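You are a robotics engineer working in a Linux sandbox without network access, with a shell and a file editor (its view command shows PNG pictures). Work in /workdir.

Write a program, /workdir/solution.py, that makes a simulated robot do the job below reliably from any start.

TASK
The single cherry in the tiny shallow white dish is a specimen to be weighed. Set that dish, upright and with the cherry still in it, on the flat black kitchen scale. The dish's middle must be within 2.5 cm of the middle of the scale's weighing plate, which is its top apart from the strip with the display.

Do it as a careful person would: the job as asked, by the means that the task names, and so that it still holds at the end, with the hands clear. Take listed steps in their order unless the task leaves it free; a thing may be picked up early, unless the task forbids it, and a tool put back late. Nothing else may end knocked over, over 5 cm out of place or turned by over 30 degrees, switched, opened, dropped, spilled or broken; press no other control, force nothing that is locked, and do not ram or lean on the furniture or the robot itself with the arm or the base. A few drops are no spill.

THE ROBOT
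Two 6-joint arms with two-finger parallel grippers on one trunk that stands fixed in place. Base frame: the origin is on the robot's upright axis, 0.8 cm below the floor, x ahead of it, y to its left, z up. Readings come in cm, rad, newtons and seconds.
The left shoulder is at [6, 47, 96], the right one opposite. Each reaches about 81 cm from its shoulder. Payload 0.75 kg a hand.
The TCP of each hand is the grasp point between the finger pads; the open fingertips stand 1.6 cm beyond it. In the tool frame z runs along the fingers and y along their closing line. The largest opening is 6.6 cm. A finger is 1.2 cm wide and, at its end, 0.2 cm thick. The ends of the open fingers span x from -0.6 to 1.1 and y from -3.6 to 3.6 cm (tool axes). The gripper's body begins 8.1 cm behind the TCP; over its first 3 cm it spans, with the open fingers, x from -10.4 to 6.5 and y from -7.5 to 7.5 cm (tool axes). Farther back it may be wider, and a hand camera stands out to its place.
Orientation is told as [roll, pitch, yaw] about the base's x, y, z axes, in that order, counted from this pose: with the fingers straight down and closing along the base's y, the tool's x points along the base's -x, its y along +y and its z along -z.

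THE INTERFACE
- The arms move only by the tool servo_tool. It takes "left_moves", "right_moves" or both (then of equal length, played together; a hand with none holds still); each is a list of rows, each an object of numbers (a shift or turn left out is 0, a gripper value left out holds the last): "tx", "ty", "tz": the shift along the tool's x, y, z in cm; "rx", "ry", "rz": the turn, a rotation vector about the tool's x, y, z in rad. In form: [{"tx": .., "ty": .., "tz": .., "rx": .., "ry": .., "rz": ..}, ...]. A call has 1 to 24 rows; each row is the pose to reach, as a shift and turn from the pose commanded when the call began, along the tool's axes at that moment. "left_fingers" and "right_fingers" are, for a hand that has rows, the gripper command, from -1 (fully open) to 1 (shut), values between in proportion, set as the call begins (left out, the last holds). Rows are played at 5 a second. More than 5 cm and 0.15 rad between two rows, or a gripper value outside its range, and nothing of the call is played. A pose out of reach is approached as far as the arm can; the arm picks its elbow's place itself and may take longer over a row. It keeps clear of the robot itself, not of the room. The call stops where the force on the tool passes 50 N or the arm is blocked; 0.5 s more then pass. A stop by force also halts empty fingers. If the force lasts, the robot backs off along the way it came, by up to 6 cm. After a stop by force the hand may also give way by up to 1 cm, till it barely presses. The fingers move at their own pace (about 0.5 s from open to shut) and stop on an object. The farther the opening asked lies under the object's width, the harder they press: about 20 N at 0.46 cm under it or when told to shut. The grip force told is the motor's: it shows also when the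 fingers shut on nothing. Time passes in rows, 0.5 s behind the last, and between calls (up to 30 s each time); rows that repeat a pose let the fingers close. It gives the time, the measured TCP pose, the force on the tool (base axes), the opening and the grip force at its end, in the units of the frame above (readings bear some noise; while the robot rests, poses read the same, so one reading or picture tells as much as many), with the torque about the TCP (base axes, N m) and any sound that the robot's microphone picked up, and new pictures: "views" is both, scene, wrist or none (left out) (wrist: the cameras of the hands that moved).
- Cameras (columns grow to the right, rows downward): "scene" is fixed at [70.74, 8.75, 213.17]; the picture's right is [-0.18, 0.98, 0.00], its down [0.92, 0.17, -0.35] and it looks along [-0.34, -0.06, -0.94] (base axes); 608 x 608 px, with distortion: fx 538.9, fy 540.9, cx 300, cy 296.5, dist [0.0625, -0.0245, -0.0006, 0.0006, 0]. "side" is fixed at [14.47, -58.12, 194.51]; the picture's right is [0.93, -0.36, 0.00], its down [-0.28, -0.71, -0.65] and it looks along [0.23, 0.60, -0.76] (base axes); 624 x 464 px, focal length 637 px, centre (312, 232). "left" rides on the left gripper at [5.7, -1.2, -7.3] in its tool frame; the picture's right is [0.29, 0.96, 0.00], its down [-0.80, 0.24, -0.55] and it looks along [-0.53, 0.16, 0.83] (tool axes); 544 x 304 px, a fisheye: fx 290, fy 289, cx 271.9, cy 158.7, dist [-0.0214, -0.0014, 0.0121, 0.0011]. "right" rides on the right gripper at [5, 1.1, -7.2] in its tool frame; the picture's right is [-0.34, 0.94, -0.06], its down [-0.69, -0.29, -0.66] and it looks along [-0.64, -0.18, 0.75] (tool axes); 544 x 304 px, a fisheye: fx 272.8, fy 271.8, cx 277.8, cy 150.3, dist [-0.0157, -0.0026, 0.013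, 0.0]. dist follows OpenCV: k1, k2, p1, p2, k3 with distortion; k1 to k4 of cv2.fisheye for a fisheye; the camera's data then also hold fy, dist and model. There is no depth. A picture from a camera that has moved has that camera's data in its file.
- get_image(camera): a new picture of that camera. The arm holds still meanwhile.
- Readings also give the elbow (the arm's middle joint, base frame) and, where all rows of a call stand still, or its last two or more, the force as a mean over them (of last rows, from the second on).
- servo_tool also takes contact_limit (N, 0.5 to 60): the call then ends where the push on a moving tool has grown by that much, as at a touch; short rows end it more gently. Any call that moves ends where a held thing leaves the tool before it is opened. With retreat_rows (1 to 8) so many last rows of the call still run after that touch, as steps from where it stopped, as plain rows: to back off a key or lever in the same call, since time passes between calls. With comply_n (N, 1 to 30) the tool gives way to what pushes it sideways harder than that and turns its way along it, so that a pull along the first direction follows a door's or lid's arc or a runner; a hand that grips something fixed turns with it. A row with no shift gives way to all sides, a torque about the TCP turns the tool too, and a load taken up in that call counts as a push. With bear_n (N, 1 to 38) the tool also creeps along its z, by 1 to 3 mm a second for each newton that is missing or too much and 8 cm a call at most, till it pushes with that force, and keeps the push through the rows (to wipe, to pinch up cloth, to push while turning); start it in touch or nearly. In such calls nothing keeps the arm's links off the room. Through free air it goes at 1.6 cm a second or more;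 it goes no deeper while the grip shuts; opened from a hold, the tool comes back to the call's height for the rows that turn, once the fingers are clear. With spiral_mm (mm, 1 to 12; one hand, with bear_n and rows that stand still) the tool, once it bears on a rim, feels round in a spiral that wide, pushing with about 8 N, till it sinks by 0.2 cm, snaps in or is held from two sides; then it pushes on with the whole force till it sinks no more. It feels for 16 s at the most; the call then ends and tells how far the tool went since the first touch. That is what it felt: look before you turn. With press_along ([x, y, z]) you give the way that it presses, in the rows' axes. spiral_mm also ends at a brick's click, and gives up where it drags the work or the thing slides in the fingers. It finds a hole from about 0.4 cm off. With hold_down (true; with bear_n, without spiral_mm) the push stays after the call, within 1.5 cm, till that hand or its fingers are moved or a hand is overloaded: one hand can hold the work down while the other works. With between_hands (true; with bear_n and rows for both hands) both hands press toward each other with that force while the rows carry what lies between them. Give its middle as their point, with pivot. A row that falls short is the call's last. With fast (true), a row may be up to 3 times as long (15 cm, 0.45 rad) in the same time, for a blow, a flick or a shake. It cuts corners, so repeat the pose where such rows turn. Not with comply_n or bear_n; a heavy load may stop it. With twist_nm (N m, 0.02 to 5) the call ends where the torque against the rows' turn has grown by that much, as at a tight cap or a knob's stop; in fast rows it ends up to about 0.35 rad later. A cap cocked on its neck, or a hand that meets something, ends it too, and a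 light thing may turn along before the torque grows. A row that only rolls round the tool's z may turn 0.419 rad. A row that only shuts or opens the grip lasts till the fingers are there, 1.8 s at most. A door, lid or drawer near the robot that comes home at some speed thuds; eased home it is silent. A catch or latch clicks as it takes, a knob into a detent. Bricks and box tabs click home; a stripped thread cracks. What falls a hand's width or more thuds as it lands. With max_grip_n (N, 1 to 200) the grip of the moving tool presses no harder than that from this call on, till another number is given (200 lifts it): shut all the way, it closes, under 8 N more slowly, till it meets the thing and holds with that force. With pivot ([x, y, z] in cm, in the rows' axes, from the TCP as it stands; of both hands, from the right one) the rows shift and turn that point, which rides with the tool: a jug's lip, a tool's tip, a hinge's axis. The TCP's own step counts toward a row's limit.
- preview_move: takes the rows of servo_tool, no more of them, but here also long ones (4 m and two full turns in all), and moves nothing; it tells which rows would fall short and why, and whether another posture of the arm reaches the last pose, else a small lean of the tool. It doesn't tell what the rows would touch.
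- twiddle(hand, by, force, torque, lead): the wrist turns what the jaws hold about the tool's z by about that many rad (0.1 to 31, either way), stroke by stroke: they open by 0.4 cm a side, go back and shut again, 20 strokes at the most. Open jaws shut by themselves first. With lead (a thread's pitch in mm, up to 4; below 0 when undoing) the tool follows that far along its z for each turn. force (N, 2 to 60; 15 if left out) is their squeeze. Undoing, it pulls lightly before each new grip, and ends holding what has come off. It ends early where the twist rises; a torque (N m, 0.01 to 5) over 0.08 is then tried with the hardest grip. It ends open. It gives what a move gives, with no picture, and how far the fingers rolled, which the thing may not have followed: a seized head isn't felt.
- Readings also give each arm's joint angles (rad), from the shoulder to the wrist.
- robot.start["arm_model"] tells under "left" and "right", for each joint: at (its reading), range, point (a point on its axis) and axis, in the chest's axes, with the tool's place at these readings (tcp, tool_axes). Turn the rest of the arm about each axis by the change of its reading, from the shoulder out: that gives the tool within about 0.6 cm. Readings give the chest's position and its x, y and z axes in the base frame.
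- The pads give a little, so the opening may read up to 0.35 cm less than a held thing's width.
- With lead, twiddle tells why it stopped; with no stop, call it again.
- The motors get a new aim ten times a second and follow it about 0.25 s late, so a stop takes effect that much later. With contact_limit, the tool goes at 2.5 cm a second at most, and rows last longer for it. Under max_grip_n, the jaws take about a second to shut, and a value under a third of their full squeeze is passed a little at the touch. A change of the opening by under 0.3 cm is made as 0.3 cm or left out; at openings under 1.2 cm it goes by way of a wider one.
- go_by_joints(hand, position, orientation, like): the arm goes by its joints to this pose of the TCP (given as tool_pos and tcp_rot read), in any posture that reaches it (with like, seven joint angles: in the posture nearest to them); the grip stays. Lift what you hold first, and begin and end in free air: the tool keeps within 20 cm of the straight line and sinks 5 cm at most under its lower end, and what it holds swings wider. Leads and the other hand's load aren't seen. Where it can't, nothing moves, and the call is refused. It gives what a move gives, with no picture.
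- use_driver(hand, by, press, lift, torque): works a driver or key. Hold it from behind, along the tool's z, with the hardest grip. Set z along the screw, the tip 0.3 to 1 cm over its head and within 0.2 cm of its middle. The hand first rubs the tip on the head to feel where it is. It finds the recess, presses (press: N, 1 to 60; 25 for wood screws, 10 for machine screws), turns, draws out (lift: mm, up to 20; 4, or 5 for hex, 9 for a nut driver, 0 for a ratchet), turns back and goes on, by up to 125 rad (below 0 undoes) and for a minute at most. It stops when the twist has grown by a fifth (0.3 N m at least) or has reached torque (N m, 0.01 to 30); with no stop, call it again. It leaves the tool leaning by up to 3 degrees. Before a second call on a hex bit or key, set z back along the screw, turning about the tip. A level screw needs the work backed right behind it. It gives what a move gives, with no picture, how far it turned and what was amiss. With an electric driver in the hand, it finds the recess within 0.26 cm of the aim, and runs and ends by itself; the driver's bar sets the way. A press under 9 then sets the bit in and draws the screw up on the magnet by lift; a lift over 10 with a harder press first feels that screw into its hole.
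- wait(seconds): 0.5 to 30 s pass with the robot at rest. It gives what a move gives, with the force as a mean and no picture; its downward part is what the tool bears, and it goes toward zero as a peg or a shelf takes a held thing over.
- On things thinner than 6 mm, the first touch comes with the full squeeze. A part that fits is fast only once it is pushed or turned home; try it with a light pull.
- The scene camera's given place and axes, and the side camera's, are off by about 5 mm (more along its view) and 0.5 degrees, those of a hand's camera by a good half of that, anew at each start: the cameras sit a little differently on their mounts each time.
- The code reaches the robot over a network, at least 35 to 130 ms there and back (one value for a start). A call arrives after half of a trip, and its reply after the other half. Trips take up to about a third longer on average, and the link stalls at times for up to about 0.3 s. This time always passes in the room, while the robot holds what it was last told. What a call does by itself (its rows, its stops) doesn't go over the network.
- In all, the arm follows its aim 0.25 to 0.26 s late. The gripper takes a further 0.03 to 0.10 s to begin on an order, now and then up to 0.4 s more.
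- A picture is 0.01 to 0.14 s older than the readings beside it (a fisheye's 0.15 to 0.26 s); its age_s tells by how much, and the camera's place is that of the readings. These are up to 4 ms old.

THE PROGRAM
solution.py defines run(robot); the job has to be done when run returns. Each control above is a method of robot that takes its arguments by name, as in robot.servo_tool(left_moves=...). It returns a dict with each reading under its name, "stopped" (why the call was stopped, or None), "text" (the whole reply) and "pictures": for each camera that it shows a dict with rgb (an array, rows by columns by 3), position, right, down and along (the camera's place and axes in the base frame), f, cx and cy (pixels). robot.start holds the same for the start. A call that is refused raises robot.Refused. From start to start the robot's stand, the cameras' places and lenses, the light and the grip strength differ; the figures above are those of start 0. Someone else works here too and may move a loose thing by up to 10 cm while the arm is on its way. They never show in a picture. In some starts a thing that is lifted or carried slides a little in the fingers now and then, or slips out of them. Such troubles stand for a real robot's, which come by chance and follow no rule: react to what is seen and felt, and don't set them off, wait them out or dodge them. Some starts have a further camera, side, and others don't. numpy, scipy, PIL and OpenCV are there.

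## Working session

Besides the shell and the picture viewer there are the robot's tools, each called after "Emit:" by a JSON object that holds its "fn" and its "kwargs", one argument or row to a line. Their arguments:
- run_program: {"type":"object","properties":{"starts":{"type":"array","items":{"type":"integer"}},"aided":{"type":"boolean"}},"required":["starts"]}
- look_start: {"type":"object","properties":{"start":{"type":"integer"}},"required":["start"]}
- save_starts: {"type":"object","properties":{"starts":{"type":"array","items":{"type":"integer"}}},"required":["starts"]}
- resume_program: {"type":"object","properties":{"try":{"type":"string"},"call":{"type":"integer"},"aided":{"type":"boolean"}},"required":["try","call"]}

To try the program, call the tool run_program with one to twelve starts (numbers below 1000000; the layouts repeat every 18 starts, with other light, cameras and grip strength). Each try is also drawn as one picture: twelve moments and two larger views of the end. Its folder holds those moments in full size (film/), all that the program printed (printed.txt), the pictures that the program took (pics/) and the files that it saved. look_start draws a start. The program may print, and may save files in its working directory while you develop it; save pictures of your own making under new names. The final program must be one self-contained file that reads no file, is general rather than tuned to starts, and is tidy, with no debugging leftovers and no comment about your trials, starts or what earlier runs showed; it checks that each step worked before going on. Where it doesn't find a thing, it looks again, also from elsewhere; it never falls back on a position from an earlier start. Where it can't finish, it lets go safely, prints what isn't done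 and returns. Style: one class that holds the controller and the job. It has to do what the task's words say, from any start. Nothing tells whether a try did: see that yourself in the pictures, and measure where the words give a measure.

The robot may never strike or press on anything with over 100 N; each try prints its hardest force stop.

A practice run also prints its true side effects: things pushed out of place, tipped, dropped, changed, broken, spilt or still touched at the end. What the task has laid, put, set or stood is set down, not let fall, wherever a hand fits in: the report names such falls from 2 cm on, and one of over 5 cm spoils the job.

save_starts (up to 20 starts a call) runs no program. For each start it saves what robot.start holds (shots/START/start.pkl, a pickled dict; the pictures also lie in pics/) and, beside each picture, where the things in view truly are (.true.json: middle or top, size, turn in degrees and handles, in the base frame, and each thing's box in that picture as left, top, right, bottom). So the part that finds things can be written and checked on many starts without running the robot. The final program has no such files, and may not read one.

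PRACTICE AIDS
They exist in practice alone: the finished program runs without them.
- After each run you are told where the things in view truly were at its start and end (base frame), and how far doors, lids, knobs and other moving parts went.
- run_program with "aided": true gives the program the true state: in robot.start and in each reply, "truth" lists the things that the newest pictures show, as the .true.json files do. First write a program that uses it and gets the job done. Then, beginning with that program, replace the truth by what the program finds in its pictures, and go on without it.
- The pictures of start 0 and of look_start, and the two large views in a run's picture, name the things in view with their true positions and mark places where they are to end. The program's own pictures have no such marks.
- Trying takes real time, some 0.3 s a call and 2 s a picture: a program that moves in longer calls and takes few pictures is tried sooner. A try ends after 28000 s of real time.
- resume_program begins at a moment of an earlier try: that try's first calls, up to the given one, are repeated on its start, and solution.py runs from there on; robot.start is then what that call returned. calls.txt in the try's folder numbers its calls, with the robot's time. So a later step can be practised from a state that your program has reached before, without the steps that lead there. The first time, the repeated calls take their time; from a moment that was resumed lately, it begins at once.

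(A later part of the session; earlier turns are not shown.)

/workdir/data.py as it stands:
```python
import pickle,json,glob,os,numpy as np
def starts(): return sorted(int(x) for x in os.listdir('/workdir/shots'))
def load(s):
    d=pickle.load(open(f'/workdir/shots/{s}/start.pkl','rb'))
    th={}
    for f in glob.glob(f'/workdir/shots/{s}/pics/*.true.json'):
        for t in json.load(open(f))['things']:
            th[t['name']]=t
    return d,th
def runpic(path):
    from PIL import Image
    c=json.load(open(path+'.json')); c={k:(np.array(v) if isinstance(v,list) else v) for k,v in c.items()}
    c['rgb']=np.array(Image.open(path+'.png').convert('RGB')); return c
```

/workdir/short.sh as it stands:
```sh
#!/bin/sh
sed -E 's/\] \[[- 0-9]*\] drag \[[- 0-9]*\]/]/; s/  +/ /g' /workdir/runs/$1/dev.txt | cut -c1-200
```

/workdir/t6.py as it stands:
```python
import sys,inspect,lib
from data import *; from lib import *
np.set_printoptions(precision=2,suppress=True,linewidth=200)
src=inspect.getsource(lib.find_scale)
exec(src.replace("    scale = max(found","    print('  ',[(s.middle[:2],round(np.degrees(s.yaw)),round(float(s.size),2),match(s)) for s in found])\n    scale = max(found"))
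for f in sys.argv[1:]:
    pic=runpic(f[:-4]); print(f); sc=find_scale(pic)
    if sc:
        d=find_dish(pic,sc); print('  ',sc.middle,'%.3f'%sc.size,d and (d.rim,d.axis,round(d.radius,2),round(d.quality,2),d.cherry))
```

Emit:
{"fn": "run_program", "kwargs": {
  "starts": [27,34,49,45,20,48,52,21],
  "aided": true
}}

```text
start 27: the program ran to its end; ended at 72 s after 36 calls; force stops 0; side effects: none; picture: runs/011_start27/film.png
truly, at the start (base frame, cm): salt dish middle [52.8, 45.7, 94.1], turned 123.0 degrees; kitchen scale pan top [41.8, 56.1, 94.7], turned -89.0 degrees; kitchen scale tare button middle [32.3, 50.8, 94.8], slid to -0.0 (shut 0.0, open 0.2); kitchen scale middle [40.1, 56.1, 93.9], turned -89.0 degrees; cherry middle [52.8, 45.7, 94.4], turned -89.0 degrees; postcard middle [33.9, 68.0, 93.1], turned 1.0 degrees
truly, at the end (base frame, cm): salt dish middle [42.0, 56.5, 95.8], turned 137.0 degrees; kitchen scale pan top [41.8, 56.1, 94.7], turned -89.0 degrees; kitchen scale tare button middle [32.3, 50.8, 94.8], slid to -0.0 (shut 0.0, open 0.2); kitchen scale middle [40.1, 56.1, 93.9], turned -89.0 degrees; cherry middle [43.0, 57.4, 96.2], turned -74.0 degrees; postcard middle [33.9, 68.0, 93.1], turned 1.0 degrees; postcard middle [34.7, 75.7, 98.3], turned 1.0 degrees; postcard middle [34.7, 76.8, 98.3], turned 1.0 degrees; postcard middle [34.6, 77.9, 98.3], turned 1.0 degrees; postcard rack middle [34.7, 76.8, 96.6], turned -89.0 degrees; strawberry middle [60.4, 57.3, 95.2], turned 140.0 degrees; strawberry middle [62.2, 55.8, 94.8], turned -10.0 degrees
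truly, parts that move: kitchen scale tare button slides from 0 (shut) to 2 (open) mm: -0 at the start, -0 to -0 on the way, -0 at the end; sideboard cutlery drawer slides from 0 (shut) to 278 (open) mm: 26 at the start, 26 to 26 on the way, 26 at the end
test: spill
Done: the dish is 0.4 cm from the middle of the plate, with its cherry.

start 34: the program ran to its end; ended at 77 s after 36 calls; force stops 0; side effects: none; picture: runs/011_start34/film.png
truly, at the start (base frame, cm): salt dish middle [44.8, 5.3, 108.3], turned 27.0 degrees; kitchen scale pan top [58.2, 16.8, 109.0], turned 175.0 degrees; postcard middle [42.8, -62.3, 107.1], turned -115.0 degrees; russet apple middle [52.9, -36.6, 110.6], turned 155.0 degrees; half baguette middle [57.4, -38.8, 121.2]; glass fruit bowl middle [57.4, -37.0, 113.0], turned 54.0 degrees; russet apple middle [59.3, -41.0, 110.7], turned 83.0 degrees; kitchen scale tare button middle [53.2, 28.4, 109.1], slid to -0.0 (shut 0.0, open 0.2); half baguette middle [55.7, -31.2, 121.5]; strawberry middle [39.3, -18.2, 110.3], turned -1.0 degrees; strawberry middle [41.6, -19.1, 109.1], turned -91.0 degrees; strawberry middle [44.0, -19.7, 110.0], turned -137.0 degrees; half baguette middle [57.6, -35.0, 126.2]; meringue middle [42.6, -75.7, 109.2], turned 47.0 degrees; dessert bowl middle [42.4, -16.6, 110.2], turned 109.0 degrees; strawberry middle [42.7, -16.7, 109.9], turned 88.0 degrees
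truly, at the end (base frame, cm): salt dish middle [58.3, 16.8, 110.2], turned 32.0 degrees; kitchen scale pan top [58.2, 16.8, 109.0], turned 175.0 degrees; postcard middle [42.8, -62.3, 107.1], turned -115.0 degrees; russet apple middle [52.9, -36.6, 110.6], turned 155.0 degrees; half baguette middle [57.4, -38.8, 121.2]; half baguette middle [55.7, -31.2, 121.5]; glass fruit bowl middle [57.4, -37.0, 113.0], turned 54.0 degrees; half baguette middle [57.6, -35.0, 126.2]; strawberry middle [39.3, -18.2, 110.3], turned -1.0 degrees; kitchen scale tare button middle [53.2, 28.4, 109.1], slid to -0.0 (shut 0.0, open 0.2); strawberry middle [41.6, -19.1, 109.1], turned -91.0 degrees; russet apple middle [59.3, -41.0, 110.7], turned 83.0 degrees; strawberry middle [44.0, -19.7, 110.0], turned -137.0 degrees; dessert bowl middle [42.4, -16.6, 110.2], turned 109.0 degrees; strawberry middle [42.7, -16.7, 109.9], turned 88.0 degrees; strawberry middle [40.0, -15.5, 109.2], turned -1.0 degrees
truly, parts that move: kitchen scale tare button slides from 0 (shut) to 2 (open) mm: -0 at the start, -0 to -0 on the way, -0 at the end; sideboard cutlery drawer slides from 0 (shut) to 324 (open) mm: 58.2 at the start, 58.2 to 58.2 on the way, 58.2 at the end
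test: spill2
Done: the dish is 0.2 cm from the middle of the plate, with its cherry.

start 49: the program ran to its end; ended at 193 s after 90 calls; force stops 0; side effects: none; picture: runs/011_start49/film.png
truly, at the start (base frame, cm): salt dish middle [62.3, -7.0, 108.2], turned 79.0 degrees; kitchen scale pan top [61.5, 10.5, 108.9], turned -133.0 degrees; kitchen scale tare button middle [49.3, 13.8, 109.1], slid to -0.0 (shut 0.0, open 0.2); postcard middle [64.5, 26.9, 107.0], turned -43.0 degrees; postcard middle [71.4, 32.7, 113.1], turned -43.0 degrees; postcard middle [72.2, 33.6, 113.1], turned -43.0 degrees; postcard rack middle [72.3, 33.6, 111.1], turned -133.0 degrees; postcard middle [73.1, 34.6, 113.1], turned -43.0 degrees
truly, at the end (base frame, cm): salt dish middle [61.5, 10.9, 110.2], turned 112.0 degrees; kitchen scale pan top [61.5, 10.5, 108.9], turned -133.0 degrees; kitchen scale tare button middle [49.3, 13.8, 109.1], slid to -0.0 (shut 0.0, open 0.2); postcard middle [64.5, 26.9, 107.0], turned -43.0 degrees; cherry middle [60.5, 11.9, 110.5], turned -128.0 degrees; kitchen scale middle [60.1, 11.8, 108.0], turned -133.0 degrees
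truly, parts that move: kitchen scale tare button slides from 0 (shut) to 2 (open) mm: -0 at the start, -0 to -0 on the way, -0 at the end; sideboard cutlery drawer slides from 0 (shut) to 323 (open) mm: 0 at the start, 0 to 0 on the way, 0 at the end; seed booklet cover turns from 0 (shut) to 175 (open) degrees: 0 at the start, 0 to 0 on the way, 0 at the end; receipt book cover turns from 0 (shut) to 175 (open) degrees: -0 at the start, -0 to -0 on the way, -0 at the end
test: spill
Done: the dish is 0.4 cm from the middle of the plate, with its cherry.

start 45: the program ran to its end; ended at 108 s after 53 calls; force stops 1, the hardest at 50 N; side effects: none; picture: runs/011_start45/film.png
truly, at the start (base frame, cm): salt dish middle [52.8, 45.7, 94.1], turned 123.0 degrees; kitchen scale pan top [41.8, 56.1, 94.7], turned -89.0 degrees; kitchen scale tare button middle [32.3, 50.8, 94.8], slid to -0.0 (shut 0.0, open 0.2); kitchen scale middle [40.1, 56.1, 93.9], turned -89.0 degrees; cherry middle [52.8, 45.7, 94.4], turned -89.0 degrees; postcard middle [33.9, 68.0, 93.1], turned 1.0 degrees; postcard middle [34.7, 75.7, 98.3], turned 1.0 degrees; postcard middle [34.7, 76.8, 98.3], turned 1.0 degrees; postcard middle [34.6, 77.9, 98.3], turned 1.0 degrees; postcard rack middle [34.7, 76.8, 96.6], turned -89.0 degrees; strawberry middle [60.4, 57.3, 95.2], turned 140.0 degrees; fork middle [38.0, 50.7, 74.5], turned 91.0 degrees; strawberry middle [62.2, 55.8, 94.8], turned -10.0 degrees; fork middle [41.3, 50.7, 74.5], turned 91.0 degrees; strawberry middle [61.4, 59.3, 94.7], turned 9.0 degrees; strawberry middle [64.2, 54.7, 95.5], turned 78.0 degrees
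truly, at the end (base frame, cm): salt dish middle [41.8, 56.4, 95.8], turned 84.0 degrees; kitchen scale pan top [41.8, 56.1, 94.7], turned -89.0 degrees; kitchen scale tare button middle [32.3, 50.8, 94.8], slid to -0.0 (shut 0.0, open 0.2); cherry middle [42.3, 57.1, 96.1], turned 103.0 degrees; kitchen scale middle [40.1, 56.1, 93.9], turned -89.0 degrees; postcard middle [33.9, 68.0, 93.1], turned 1.0 degrees; postcard middle [34.7, 75.7, 98.3], turned 1.0 degrees; postcard middle [34.7, 76.8, 98.3], turned 1.0 degrees; postcard middle [34.6, 77.9, 98.3], turned 1.0 degrees; postcard rack middle [34.7, 76.8, 96.6], turned -89.0 degrees; strawberry middle [60.4, 57.3, 95.2], turned 140.0 degrees
truly, parts that move: kitchen scale tare button slides from 0 (shut) to 2 (open) mm: -0 at the start, -0 to -0 on the way, -0 at the end; sideboard cutlery drawer slides from 0 (shut) to 278 (open) mm: 26 at the start, 26 to 26 on the way, 26 at the end
test: spill2
Trouble in transfer: the arm was stopped (stopped in row 17 (left hand): the force on the tool passed its limit at 50 N (the readings are from after the stop); the commanded pose is now the measured one).
Done: the dish is 0.1 cm from the middle of the plate, with its cherry.

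start 20: the program ran to its end; ended at 207 s after 72 calls; force stops 0; side effects: none; picture: runs/011_start20/film.png
truly, at the start (base frame, cm): salt dish middle [53.3, 2.5, 103.5], turned 78.0 degrees; kitchen scale pan top [52.8, 19.3, 104.1], turned -134.0 degrees; kitchen scale tare button middle [41.2, 22.6, 104.3], slid to -0.0 (shut 0.0, open 0.2); postcard middle [55.9, 34.9, 102.3], turned -44.0 degrees; postcard middle [62.6, 40.4, 108.1], turned -44.0 degrees; postcard middle [63.4, 41.2, 108.1], turned -44.0 degrees; postcard middle [64.3, 42.1, 108.1], turned -44.0 degrees; postcard rack middle [63.5, 41.3, 106.3], turned -134.0 degrees; kitchen scale middle [51.5, 20.6, 103.2], turned -134.0 degrees; seed booklet cover middle [70.5, 45.8, 108.8], turned to 0.0 degrees (shut 0.0, open 175.0); seed booklet middle [71.0, 45.5, 108.8], turned -134.0 degrees; receipt book cover middle [72.5, 43.9, 109.4], turned to -0.0 degrees (shut 0.0, open 175.0); receipt book middle [72.9, 43.6, 109.5], turned -134.0 degrees
truly, at the end (base frame, cm): salt dish middle [53.6, 4.8, 104.4], turned 67.0 degrees; kitchen scale pan top [52.8, 19.3, 104.1], turned -134.0 degrees; kitchen scale tare button middle [41.2, 22.6, 104.3], slid to -0.0 (shut 0.0, open 0.2); kitchen scale middle [51.5, 20.6, 103.2], turned -134.0 degrees; postcard middle [55.9, 34.9, 102.3], turned -44.0 degrees; postcard middle [62.6, 40.4, 108.1], turned -44.0 degrees; postcard middle [63.4, 41.2, 108.1], turned -44.0 degrees; postcard middle [64.3, 42.1, 108.1], turned -44.0 degrees; postcard rack middle [63.5, 41.3, 106.3], turned -134.0 degrees
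truly, parts that move: kitchen scale tare button slides from 0 (shut) to 2 (open) mm: -0 at the start, -0 to -0 on the way, -0 at the end; seed booklet cover turns from 0 (shut) to 175 (open) degrees: 0 at the start, 0 to 0 on the way, 0 at the end; receipt book cover turns from 0 (shut) to 175 (open) degrees: -0 at the start, -0 to -0 on the way, -0 at the end
test: lean
Trouble in transfer: the hand's camera does not show the dish where it was.
Trouble in transfer: the hand's camera does not show the dish where it was.
Trouble in transfer: the hand's camera does not show the dish where it was.
Trouble in transfer: the hand's camera does not show the dish where it was.
Trouble in transfer: the hand's camera does not show the dish where it was.
Trouble in transfer: the hand's camera does not show the dish where it was.
Trouble in transfer: the hand's camera does not show the dish where it was.
Not done: the dish is 14.9 cm from the middle of the plate, with its cherry.

start 48: the program ran to its end; ended at 163 s after 86 calls; force stops 0; side effects: none; picture: runs/011_start48/film.png
truly, at the start (base frame, cm): salt dish middle [52.0, 0.5, 105.8], turned 77.0 degrees; kitchen scale pan top [51.8, 17.5, 106.5], turned -135.0 degrees; kitchen scale tare button middle [40.1, 21.1, 106.6], slid to -0.0 (shut 0.0, open 0.2); postcard middle [55.3, 33.2, 104.6], turned -45.0 degrees; postcard middle [62.1, 38.6, 110.5], turned -45.0 degrees; postcard middle [63.0, 39.5, 110.5], turned -45.0 degrees; postcard middle [63.9, 40.4, 110.5], turned -45.0 degrees; postcard rack middle [63.0, 39.5, 108.6], turned -135.0 degrees; kitchen scale middle [50.5, 18.8, 105.5], turned -135.0 degrees; memo pencil middle [65.8, 56.3, 131.0], turned -135.0 degrees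; seed booklet cover middle [70.3, 44.0, 111.2], turned to 0.0 degrees (shut 0.0, open 175.0); seed booklet middle [70.7, 43.6, 111.2], turned -135.0 degrees; receipt book cover middle [72.3, 42.0, 111.8], turned to -0.0 degrees (shut 0.0, open 175.0); receipt book middle [72.7, 41.7, 111.9], turned -135.0 degrees; pencil string middle [65.8, 56.3, 140.1]; stamp book cover middle [74.1, 40.1, 112.5], turned to 0.0 degrees (shut 0.0, open 175.0)
truly, at the end (base frame, cm): salt dish middle [52.1, 17.3, 107.7], turned 86.0 degrees; kitchen scale pan top [51.8, 17.5, 106.5], turned -135.0 degrees; kitchen scale tare button middle [40.1, 21.1, 106.6], slid to -0.0 (shut 0.0, open 0.2); kitchen scale middle [50.5, 18.8, 105.5], turned -135.0 degrees; cherry middle [51.3, 18.2, 108.0], turned -111.0 degrees; postcard middle [55.3, 33.2, 104.6], turned -45.0 degrees; postcard middle [62.1, 38.6, 110.5], turned -45.0 degrees; postcard middle [63.0, 39.5, 110.5], turned -45.0 degrees; postcard middle [63.9, 40.4, 110.5], turned -45.0 degrees; postcard rack middle [63.0, 39.5, 108.6], turned -135.0 degrees
truly, parts that move: kitchen scale tare button slides from 0 (shut) to 2 (open) mm: -0 at the start, -0 to -0 on the way, -0 at the end; seed booklet cover turns from 0 (shut) to 175 (open) degrees: 0 at the start, 0 to 0 on the way, 0 at the end; receipt book cover turns from 0 (shut) to 175 (open) degrees: -0 at the start, -0 to -0 on the way, -0 at the end; stamp book cover turns from 0 (shut) to 175 (open) degrees: 0 at the start, 0 to 0 on the way, 0 at the end; sideboard cutlery drawer slides from 0 (shut) to 313 (open) mm: 0 at the start, 0 to 0 on the way, 0 at the end
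test: lean
Trouble in transfer: the scale is not seen where it was.
Done: the dish is 0.4 cm from the middle of the plate, with its cherry.

start 52: the program ran to its end; ended at 215 s after 54 calls; force stops 0; side effects: none; picture: runs/011_start52/film.png
truly, at the start (base frame, cm): salt dish middle [44.8, 5.3, 108.3], turned 27.0 degrees; kitchen scale pan top [58.2, 16.8, 109.0], turned 175.0 degrees; postcard middle [42.8, -62.3, 107.1], turned -115.0 degrees; russet apple middle [52.9, -36.6, 110.6], turned 155.0 degrees; half baguette middle [57.4, -38.8, 121.2]; glass fruit bowl middle [57.4, -37.0, 113.0], turned 54.0 degrees; russet apple middle [59.3, -41.0, 110.7], turned 83.0 degrees; kitchen scale tare button middle [53.2, 28.4, 109.1], slid to -0.0 (shut 0.0, open 0.2); half baguette middle [55.7, -31.2, 121.5]; strawberry middle [39.3, -18.2, 110.3], turned -1.0 degrees; strawberry middle [41.6, -19.1, 109.1], turned -91.0 degrees; strawberry middle [44.0, -19.7, 110.0], turned -137.0 degrees; half baguette middle [57.6, -35.0, 126.2]; meringue middle [42.6, -75.7, 109.2], turned 47.0 degrees; russet apple middle [59.9, -33.3, 110.8], turned -148.0 degrees; dessert bowl middle [42.4, -16.6, 110.2], turned 109.0 degrees
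truly, at the end (base frame, cm): salt dish middle [58.1, 17.1, 110.2], turned 34.0 degrees; kitchen scale pan top [58.2, 16.8, 109.0], turned 175.0 degrees; strawberry middle [39.3, -18.2, 110.3], turned -1.0 degrees; strawberry middle [40.0, -15.5, 109.2], turned -1.0 degrees; strawberry middle [41.6, -19.1, 109.1], turned -91.0 degrees; strawberry middle [41.1, -13.0, 110.5], turned 50.0 degrees; dessert bowl middle [42.4, -16.6, 110.2], turned 109.0 degrees; strawberry middle [42.7, -16.7, 109.9], turned 88.0 degrees; strawberry middle [44.0, -19.7, 110.0], turned -137.0 degrees; strawberry middle [43.3, -14.0, 109.1], turned 137.0 degrees; strawberry middle [45.0, -17.6, 109.0], turned -91.0 degrees; strawberry middle [45.7, -15.0, 109.9], turned 92.0 degrees; kitchen scale tare button middle [53.2, 28.4, 109.1], slid to -0.0 (shut 0.0, open 0.2); russet apple middle [52.9, -36.6, 110.6], turned 155.0 degrees; half baguette middle [55.7, -31.2, 121.5]
truly, parts that move: kitchen scale tare button slides from 0 (shut) to 2 (open) mm: -0 at the start, -0 to -0 on the way, -0 at the end; sideboard cutlery drawer slides from 0 (shut) to 324 (open) mm: 58.2 at the start, 58.2 to 58.2 on the way, 58.2 at the end; sideboard linen drawer slides from 0 (shut) to 324 (open) mm: 39.3 at the start, 39.3 to 39.3 on the way, 39.3 at the end
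Not done: the scale and the dish are not to be seen.

start 21: the program ran to its end; ended at 148 s after 24 calls; force stops 0; side effects: none; picture: runs/011_start21/film.png
truly, at the start (base frame, cm): salt dish middle [55.7, 42.7, 103.7], turned 121.0 degrees; kitchen scale pan top [44.0, 54.6, 104.4], turned -91.0 degrees; kitchen scale tare button middle [33.2, 49.2, 104.5], slid to -0.0 (shut 0.0, open 0.2); kitchen scale middle [42.1, 54.6, 103.4], turned -91.0 degrees; cherry middle [55.7, 42.7, 104.0], turned -91.0 degrees; postcard middle [35.7, 68.1, 102.5], turned -1.0 degrees; postcard middle [36.9, 76.6, 108.3], turned -1.0 degrees
truly, at the end (base frame, cm): salt dish middle [55.7, 42.7, 103.7], turned 121.0 degrees; kitchen scale pan top [44.0, 54.6, 104.4], turned -91.0 degrees; kitchen scale tare button middle [33.2, 49.2, 104.5], slid to -0.0 (shut 0.0, open 0.2); kitchen scale middle [42.1, 54.6, 103.4], turned -91.0 degrees
truly, parts that move: kitchen scale tare button slides from 0 (shut) to 2 (open) mm: -0 at the start, -0 to -0 on the way, -0 at the end; seed booklet cover turns from 0 (shut) to 175 (open) degrees: 0 at the start, 0 to 0 on the way, 0 at the end; receipt book cover turns from 0 (shut) to 175 (open) degrees: -0 at the start, -0 to -0 on the way, -0 at the end; stamp book cover turns from 0 (shut) to 175 (open) degrees: 0 at the start, 0 to 0 on the way, 0 at the end; recipe booklet cover turns from 0 (shut) to 175 (open) degrees: 0 at the start, 0 to 0 on the way, 0 at the end
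Not done: the scale and the dish are not to be seen.
```

```bash
cd /workdir && echo == 20; ./short.sh 011_start20 | sed -n '/^set_down/,$p' | head -32; echo == 48; ./short.sh 011_start48 | sed -n '/^set_down/,$p' | grep -v " cal" | head -52;  echo == 49; ./short.sh 011_start49 | grep -B1 -A36 fetch_cherry | grep -v " cal"; echo == 45;  ./short.sh 011_start45 | grep -B3 -A3 "stopped in" | head -8
```

```text
== 20
set_down
 t41.6 l 2 [ 51.03 4.13 107.08] err [0.02 0. 0.01] F35 o 0.44 dish [53.4, 5.2, 106.6] 1 cherry [52.9, 5.1, 106.9] 
 t42.7 l 2 [ 50.97 4.16 106.51] err [-0.04 0.03 -0.06] F35 o 0.44 dish [53.3, 5.2, 106.0] 1 cherry [52.9, 5.1, 106.4] 
 t43.9 l 2 [ 51. 4.13 106. ] err [-0.01 0. -0.07] F34 o 0.44 dish [53.4, 5.2, 105.5] 1 cherry [52.9, 5.1, 105.9] 
 t45.0 l 2 [ 51. 4.13 105.85] err [-0.01 0. 0.28] F33 o 0.44 dish [53.4, 5.2, 105.4] 1 cherry [52.9, 5.1, 105.7] 
 t46.2 l 2 [ 51.01 4.12 105.84] err [-0. -0.01 0.77] F29 o 0.44 dish [53.4, 5.2, 105.4] 2 
withdraw
 t47.6 l 3 [ 51.02 4.16 105.63] err [ 0.01 0.04 -0.21] F27 o 1.54 dish [53.6, 4.8, 104.4] 22 cherry [53.9, 3.2, 104.1] 
 t49.5 l 6 [ 49.67 4.87 109.2 ] err [-0.07 -0. -0.15] F10 o 1.54 cherry [53.8, 3.2, 104.1] 
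 t51.5 l 6 [ 46.05 8.39 117.69] err [-0.1 0.06 0.08] F10 o 1.54 
 t54.6 l 12 [ 22.06 31.81 120.54] err [ 0.15 -0.02 -0.27] F15 o 1.54 
survey
 fit fixed 1.2 q0.96 [-0.12 0.03 0.42] [20.7 0.24] 
 scene plate [ 52.5 20.32 104.53] dish [ 53.32 5.4 105.04] r3.22 [-0. -0. 1.] q0.94 [ 0.11 -1.25 0. ] None 
transfer
plan left side -1 lean 35 pick -77 put -30 [ 52.5 20.32 106.83] cost 1.1
face_dish
 t69.5 l 4 [ 23.96 34.37 120.85] err [-0.06 -0.05 0.04] F10 o 1.54 
 t72.7 l 12 [ 48.09 13.5 113.68] err [-0.04 -0. 0.45] F23 o 6.57 
 fit fixed 3.5 q0.94 [0. 0. 0.03] [ 0. -0.] 
 fit hand 4.5 q0.39 [-0.07 0.26 0.05] [13.56 6.47] 
 fit hand 4.5 q0.30 [-0.03 1. -0.92] [ 6.57 -7.09] 
!! transfer RuntimeError("the hand's camera does not show the dish where it was")
set_down
withdraw
 t78.6 l 12 [ 24.23 34.41 120.63] err [ 0.2 -0.01 -0.18] F15 o 6.57 
survey
 fit fixed 1.2 q0.96 [-0.11 0.04 0.29] [20.51 0.21] 
 scene plate [ 52.49 20.32 104.54] dish [ 53.32 5.41 105.05] r3.22 [-0. -0. 1.] q0.94 [ 0.11 -1.25 0. ] None 
transfer
plan left side -1 lean 30 pick -77 put -30 [ 52.49 20.32 106.84] cost 1.0
face_dish
== 48
set_down
 t38.2 l 2 [ 49.49 1.8 110.38] err [-0.01 -0.01 0.19] F33 o 0.53 dish [51.8, 2.9, 109.3] 1 cherry [53.0, 2.5, 109.7] 
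 t39.4 l 2 [ 49.51 1.78 109.8 ] err [ 0.01 -0.03 0.11] F32 o 0.53 dish [51.9, 2.8, 108.7] 1 cherry [53.1, 2.4, 109.1] 
 t40.5 l 2 [ 49.52 1.76 109.22] err [ 0.02 -0.05 0.03] F32 o 0.53 dish [51.9, 2.8, 108.2] 1 cherry [53.1, 2.4, 108.6] 
 t41.7 l 2 [ 49.44 1.83 108.75] err [-0.06 0.02 0.06] F28 o 0.53 dish [51.8, 2.9, 107.7] 1 cherry [53.0, 2.5, 108.1] 
 t42.8 l 2 [ 49.43 1.84 108.72] err [-0.07 0.03 0.53] F29 o 0.53 
 t44.0 l 2 [ 49.36 1.64 108.02] err [-0.14 -0.17 0.33] F10 o 0.5 dish [51.7, 2.6, 107.2] 6 cherry [52.9, 2.1, 107.7] 
 t45.2 l 2 [ 49.3 1.55 107.44] err [-0.2 -0.26 0.25] F13 o 0.5 dish [51.7, 2.4, 106.6] 6 cherry [51.6, 1.1, 106.9] 
 t46.3 l 2 [ 49.27 1.45 106.9 ] err [-0.23 -0.36 0.21] F5 o 0.5 dish [51.6, 2.3, 106.1] 6 cherry [51.3, 0.9, 106.4] 
 t47.5 l 2 [ 49.44 1.38 106.91] err [-0.06 -0.43 0.72] F25 o 0.5 dish [51.8, 2.3, 106.1] 6 cherry [51.5, 0.8, 106.4] 
withdraw
 t48.8 l 3 [ 49.45 1.44 106.73] err [ 0.01 0.06 -0.18] F6 o 1.46 dish [51.8, 2.0, 105.8] 0 cherry [53.2, 1.3, 106.2] 
 t51.0 l 7 [ 47.83 2.27 110.4 ] err [-0.05 0.08 0.07] F11 o 1.49 
 t53.0 l 6 [ 43.87 5.9 118.05] err [ 0.04 -0.07 -0.05] F10 o 1.49 
 t56.5 l 11 [ 20.74 30.62 120.53] err [-0.09 -0.15 -0.28] F14 o 1.49 
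survey
 fit fixed 1.2 q0.94 [-0.36 0.21 0.77] [16.66 -8.28] 
 scene plate [ 51.83 17.54 106.1 ] dish [ 51.85 1.91 106.62] r3.41 [-0. 0. 1.] q0.96 [ 1.28 -0.52 0. ] None 
transfer
plan left side -1 lean 40 pick -52 put -33 [ 51.83 17.54 108.54] cost 0.6
face_dish
 t71.9 l 11 [ 43.86 7.84 114.09] err [0. 0.17 0.27] F23 o 6.6 
 fit fixed 3.5 q0.65 [ 1.03 -0.03 -2.04] [ 0. -0.] 
 fit hand 4.5 q0.82 [ 0.14 0.18 -0.04] [-1.54 2.4 ] 
plan left side -1 lean 40 pick -59 put -33 [ 51.83 17.54 108.54] cost -1.3
take
 t76.0 l 7 [ 47.12 3. 110.2 ] err [0.04 0.07 0.07] F23 o 2.39 
 fit hand 2.0 q0.74 [0.07 0.11 0.24] [-0.55 -0.4 ] 
 t78.5 l 5 [ 49.57 1.06 106.86] err [ 0.08 0.03 -0.06] F25 o 2.39 
 fit hand 1.0 q0.65 [-0.05 0.07 0.12] [0.01 0.02] 
 t80.5 l 3 [ 49.65 1.01 106.86] err [ 0.08 -0.05 -0. ] F18 o 0.53 dish [52.0, 2.1, 105.9] 1 cherry [53.4, 1.6, 106.3] 
 fit hand 1.8 q0.58 [0.18 0.1 0.07] [ 0.05 -0.99] 
carry
 t83.2 l 6 [ 49.55 0.97 110.4 ] err [ 0.08 0.06 -0.16] F32 o 0.53 dish [51.9, 2.1, 109.4] 0 cherry [53.4, 1.7, 109.7] 
 fit hand 1.8 q0.53 [ 0.01 -0.01 0.03] [ 0.09 -0.19] 
 t87.6 l 14 [ 50.4 15.33 110.57] err [-0.03 -0.13 0.03] F23 o 0.5 dish [52.0, 17.3, 109.8] 1 cherry [53.5, 17.6, 110.2] 
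 fit hand 1.8 q0.55 [ 0.04 -0.04 -0.02] [ 0.16 -0.37] 
 t91.8 l 13 [ 49.42 1.03 110.54] err [-0.02 0.05 -0.04] F33 o 0.47 dish [51.9, 2.0, 109.4] 4 cherry [53.3, 1.6, 109.9] 
 fit hand 1.8 q0.53 [ 0.06 -0.03 -0.05] [-3.37 -2.45] 
!! transfer RuntimeError('the scale is not seen where it was')
set_down
 t93.8 l 2 [ 49.38 0.92 110.14] err [-0.04 -0.11 0.1 ] F35 o 0.47 dish [51.8, 1.9, 109.0] 4 cherry [53.3, 1.5, 109.5] 
 t94.9 l 2 [ 49.51 1.03 109.64] err [ 0.09 -0. 0.1 ] F30 o 0.47 dish [51.9, 2.0, 108.6] 4 cherry [53.4, 1.6, 109.0] 
 t96.1 l 2 [ 49.42 1.05 109.17] err [0. 0.02 0.13] F34 o 0.47 dish [51.9, 2.0, 108.1] 4 cherry [53.3, 1.6, 108.5] 
 t97.3 l 2 [ 49.47 1.01 108.77] err [ 0.05 -0.02 0.23] F32 o 0.47 dish [51.9, 2.0, 107.7] 4 cherry [53.3, 1.5, 108.1] 
 t98.4 l 2 [ 49.42 1.03 108.12] err [ 0. -0. 0.08] F33 o 0.47 dish [51.9, 2.0, 107.0] 4 cherry [53.3, 1.6, 107.5] 
 t99.6 l 2 [ 49.41 1. 107.65] err [-0.01 -0.03 0.11] F33 o 0.47 dish [51.9, 2.0, 106.6] 4 cherry [53.3, 1.5, 107.0] 
 t100.7 l 2 [ 49.44 1.01 107.2 ] err [ 0.02 -0.02 0.16] F33 o 0.47 dish [51.9, 1.9, 106.1] 4 cherry [53.3, 1.5, 106.6] 
 t101.9 l 2 [ 49.42 1. 107.07] err [ 0. -0.03 0.53] F31 o 0.47 dish [51.9, 1.9, 106.0] 4 cherry [53.3, 1.5, 106.5] 
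 t103.1 l 2 [ 49.49 0.97 107.07] err [ 0.07 -0.06 1.03] F7 o 0.47 dish [51.9, 1.9, 106.0] 5 cherry [52.1, 2.1, 106.5] 
withdraw
 t104.4 l 3 [ 49.47 0.97 107.04] err [-0.02 -0. -0.03] F1 o 1.46 dish [51.9, 1.9, 105.8] 0 cherry [51.5, 3.1, 106.2] 
== 49
 scene plate [ 61.79 9.56 109.16] dish [ 52.29 -0.76 109.7 ] r3.48 [-0. -0. 1.] q0.98 None [ 67.79 -9.94 108.48] 
fetch_cherry
plan right side 0 lean 55 pick 45 put 31 [ 67.79 -9.94 108.48] cost 42.2
face_dish
 t96.0 r 4 [ 21.68 -31.77 120.71] err [ 0.13 -0.3 -0.1 ] F8 o 1.45 
 t99.8 r 15 [ 43.24 -7.17 116.73] err [-0.29 0.05 0.54] F15 o 6.57 
 fit fixed 3.5 q0.98 [-0.01 0. -0.01] [0. 0.] 
 fit hand 4.5 q0.87 [ 0.45 1.44 -1.06] [-3.59 -1.03] 
 t103.5 r 4 [ 45.96 -5.69 115.67] err [ 0.01 -0.23 0.12] F22 o 4.17 
 fit hand 2.8 q0.85 [ 0.12 -0.04 0.28] [ 0.39 -0.53] 
 t107.9 r 14 [ 57.83 -14.53 116.39] err [ 0.17 -0.14 -0.11] F28 o 4.17 
 cherry [ 67.79 -9.94 108.48] [ 69.11 -9.18 108.07] 
 t110.4 r 8 [ 64.2 -10.69 111.95] err [ 0.32 -0. -0.14] F38 o 4.17 
 t111.7 r 2 [ 63.95 -10.62 112.2 ] err [0.07 0.07 0.11] F26 o 4.17 
 cherry [ 69.11 -9.18 108.07] [ 68.17 -9.67 108.44] 
 t113.4 r 4 [ 65.38 -9.78 110.41] err [-0.01 -0.07 -0.05] F35 o 4.17 
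 cherry [ 68.17 -9.67 108.44] [ 68.03 -9.77 108.55] 
 t115.1 r 4 [ 66.32 -9.02 108.74] err [0.02 0.23 0.17] F18 o 4.17 
 t118.4 r 12 [ 66.35 -8.94 108.44] err [ 0.03 0.08 -0.3 ] F17 o 2.42 cherry [67.2, -9.0, 108.2] 
 t120.0 r 4 [ 64.87 -10.11 112.11] err [-0.17 -0.04 0.39] F33 o 2.42 cherry [65.7, -10.2, 111.9] 
 t121.6 r 4 [ 64.98 -10.06 111.24] err [-0.06 0.01 -0.48] F14 o 2.42 cherry [65.8, -10.1, 111.0] 
 t123.2 r 4 [ 65.02 -10.09 111.62] err [-0.02 -0.02 -0.1 ] F37 o 2.42 cherry [65.9, -10.1, 111.4] 
 t127.1 r 15 [ 52.12 0.44 111.51] err [ 0.04 -0.07 -0.21] F35 o 2.42 cherry [52.9, 0.6, 111.4] 
 t128.5 r 3 [ 52.02 0.56 109.71] err [-0.06 0.05 -0.01] F33 o 2.42 cherry [52.8, 0.7, 109.5] 
set_down
 t129.7 r 2 [ 52.03 0.56 109.5 ] err [0.01 0. 0.29] F32 o 2.42 cherry [52.8, 0.6, 109.3] 
 t130.9 r 2 [ 51.99 0.55 109.51] err [-0.03 -0.01 0.8 ] F31 o 2.42 cherry [52.8, 0.6, 109.4] 
withdraw
 t132.3 r 3 [ 51.9 0.51 109.58] err [-0.09 -0.04 0.07] F10 o 3.21 dish [52.1, 0.0, 108.2] 0 cherry [52.8, 0.6, 108.6] 
 t134.4 r 6 [ 50.6 -0.69 113.03] err [ 0.02 0.12 -0.09] F11 o 3.22 dish [52.1, -0.1, 108.2] 0 
 t136.4 r 6 [ 45.78 -5.53 119.61] err [-0.14 -0.02 -0. ] F25 o 3.22 
 t140.0 r 14 [ 21.05 -30.6 120.57] err [ 0.16 0.23 -0.24] F15 o 3.22 
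survey
 fit fixed 1.2 q0.97 [ 0.22 -0.19 2.99] [11.69 -7.43] 
 scene plate [ 61.79 9.55 109.15] dish [ 52.31 -1.07 109.68] r3.49 [0. 0. 1.] q0.98 [0.75 0.85 0. ] None 
transfer
== 45
 fit hand 1.8 q0.58 [ 0.04 0.02 -0.03] [-0.15 1.54] 
 t39.8 l 10 [45.29 50.06 98.65] err [ 0.06 -0.11 0.01] F15 o 0.36 dish [45.5, 52.7, 97.8] 0 cherry [45.3, 52.1, 98.1] 
 fit hand 1.8 q0.57 [ 0.01 -0.02 -0. ] [-0.29 0.08] 
 t44.6 l 21 [ 45.85 50.77 100.06] err [ 0.49 -1.86 4.34] F2 o 0.36 stopped in row 17 (left hand): the force on the tool passed its limit at 50 N (the readings are from after the stop); the commanded p
!! transfer RuntimeError('the arm was stopped (stopped in row 17 (left hand): the force on the tool passed its limit at 50 N (the readings are from after the stop); the commanded pose is now the measu
set_down
 t45.8 l 2 [ 45.85 50.8 100.05] err [-0. 0.03 0.49] F12 o 0.36 
 t47.0 l 2 [ 45.76 50.82 100.08] err [-0.09 0.05 1.02] F18 o 0.36 dish [45.8, 52.5, 102.2] 69 cherry [46.7, 51.8, 101.6] 
```

```bash
cd /workdir && export OMP_NUM_THREADS=1 OPENBLAS_NUM_THREADS=1 && A=$(ls runs/011_start21/pics/*left.png | sed -n '3,5p'); B=$(ls runs/011_start52/pics/*left.png | tail -4 | head -2); C=$(ls runs/011_start52/pics/*right.png | tail -4 | head -1); (python3 t6.py $A > /tmp/a.txt & python3 t6.py $B $C > /tmp/b.txt; wait); cat /tmp/a.txt /tmp/b.txt | sed 's/array//g; s/np.float64//g'; python3 - $A $B $C <<'E'
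from PIL import Image; import sys
S=Image.new('RGB',(1088,912))
for i,p in enumerate(sys.argv[1:]): S.paste(Image.open(p),(544*(i//3),304*(i%3)))
S.save('/workdir/pics/sheet.png')
E
```

```text
runs/011_start21/pics/011_left.png
   [(([42.08, -6.14]), 111, 1.53, ([0.44, 0.38])), (([48.77, 54.34]), 349, 1.51, ([0.37, 0.32])), (([ 48.23, -10.85]), 273, 1.5, ([0.37, 0.25])), (([44.91, 48.99]), 162, 1.45, ([0.46, 0.47]))]
runs/011_start21/pics/014_left.png
   [(([59.93,  0.08]), 125, 1.24, ([0.37, 0.24])), (([ 6.85, 87.3 ]), 270, 1.67, ([0.  , 0.43])), (([64.33, -1.63]), 143, 1.2, ([0.35, 0.13])), (([49.88, 23.9 ]), 192, 1.43, ([0.16, 0.46]))]
runs/011_start21/pics/017_left.png
   [(([50.72, 54.05]), 198, 0.83, ([0.47, 0.59])), (([54.25, 57.16]), 93, 0.79, ([0.59, 0.88])), (([56.51, 61.24]), 259, 0.67, ([0.46, 0.4 ])), (([43.63, 72.08]), 23, 0.91, ([0.42, 0.4 ]))]
runs/011_start52/pics/046_left.png
   [(([ 49.94, -12.06]), 82, 1.21, ([0.63, 0.66])), (([ 21.27, -37.14]), 295, 0.74, ([0.47, 0.64])), (([ 41.62, -39.22]), 101, 1.41, ([0.64, 0.43])), (([82.81,  9.96]), 12, 1.48, ([0.59, 0.47]))]
runs/011_start52/pics/049_left.png
   [(([53.5 , -8.44]), 161, 1.46, ([0.75, 0.36])), (([101.75,   3.78]), -22, 0.85, ([0.6 , 0.48])), (([95.34, 39.11]), 172, 1.03, ([0.19, 0.6 ])), (([64.36, 44.64]), 7, 1.58, ([0.69, 0.49]))]
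runs/011_start52/pics/061_right.png
   [(([40.17, 17.6 ]), 82, 0.88, ([0.46, 0.74])), (([ 6.06, 72.35]), 277, 1.59, ([0.7 , 0.41])), (([39.93, 13.27]), 100, 0.9, ([0.57, 0.45])), (([61.54, 21.67]), 19, 1.57, ([0.63, 0.48]))]
```

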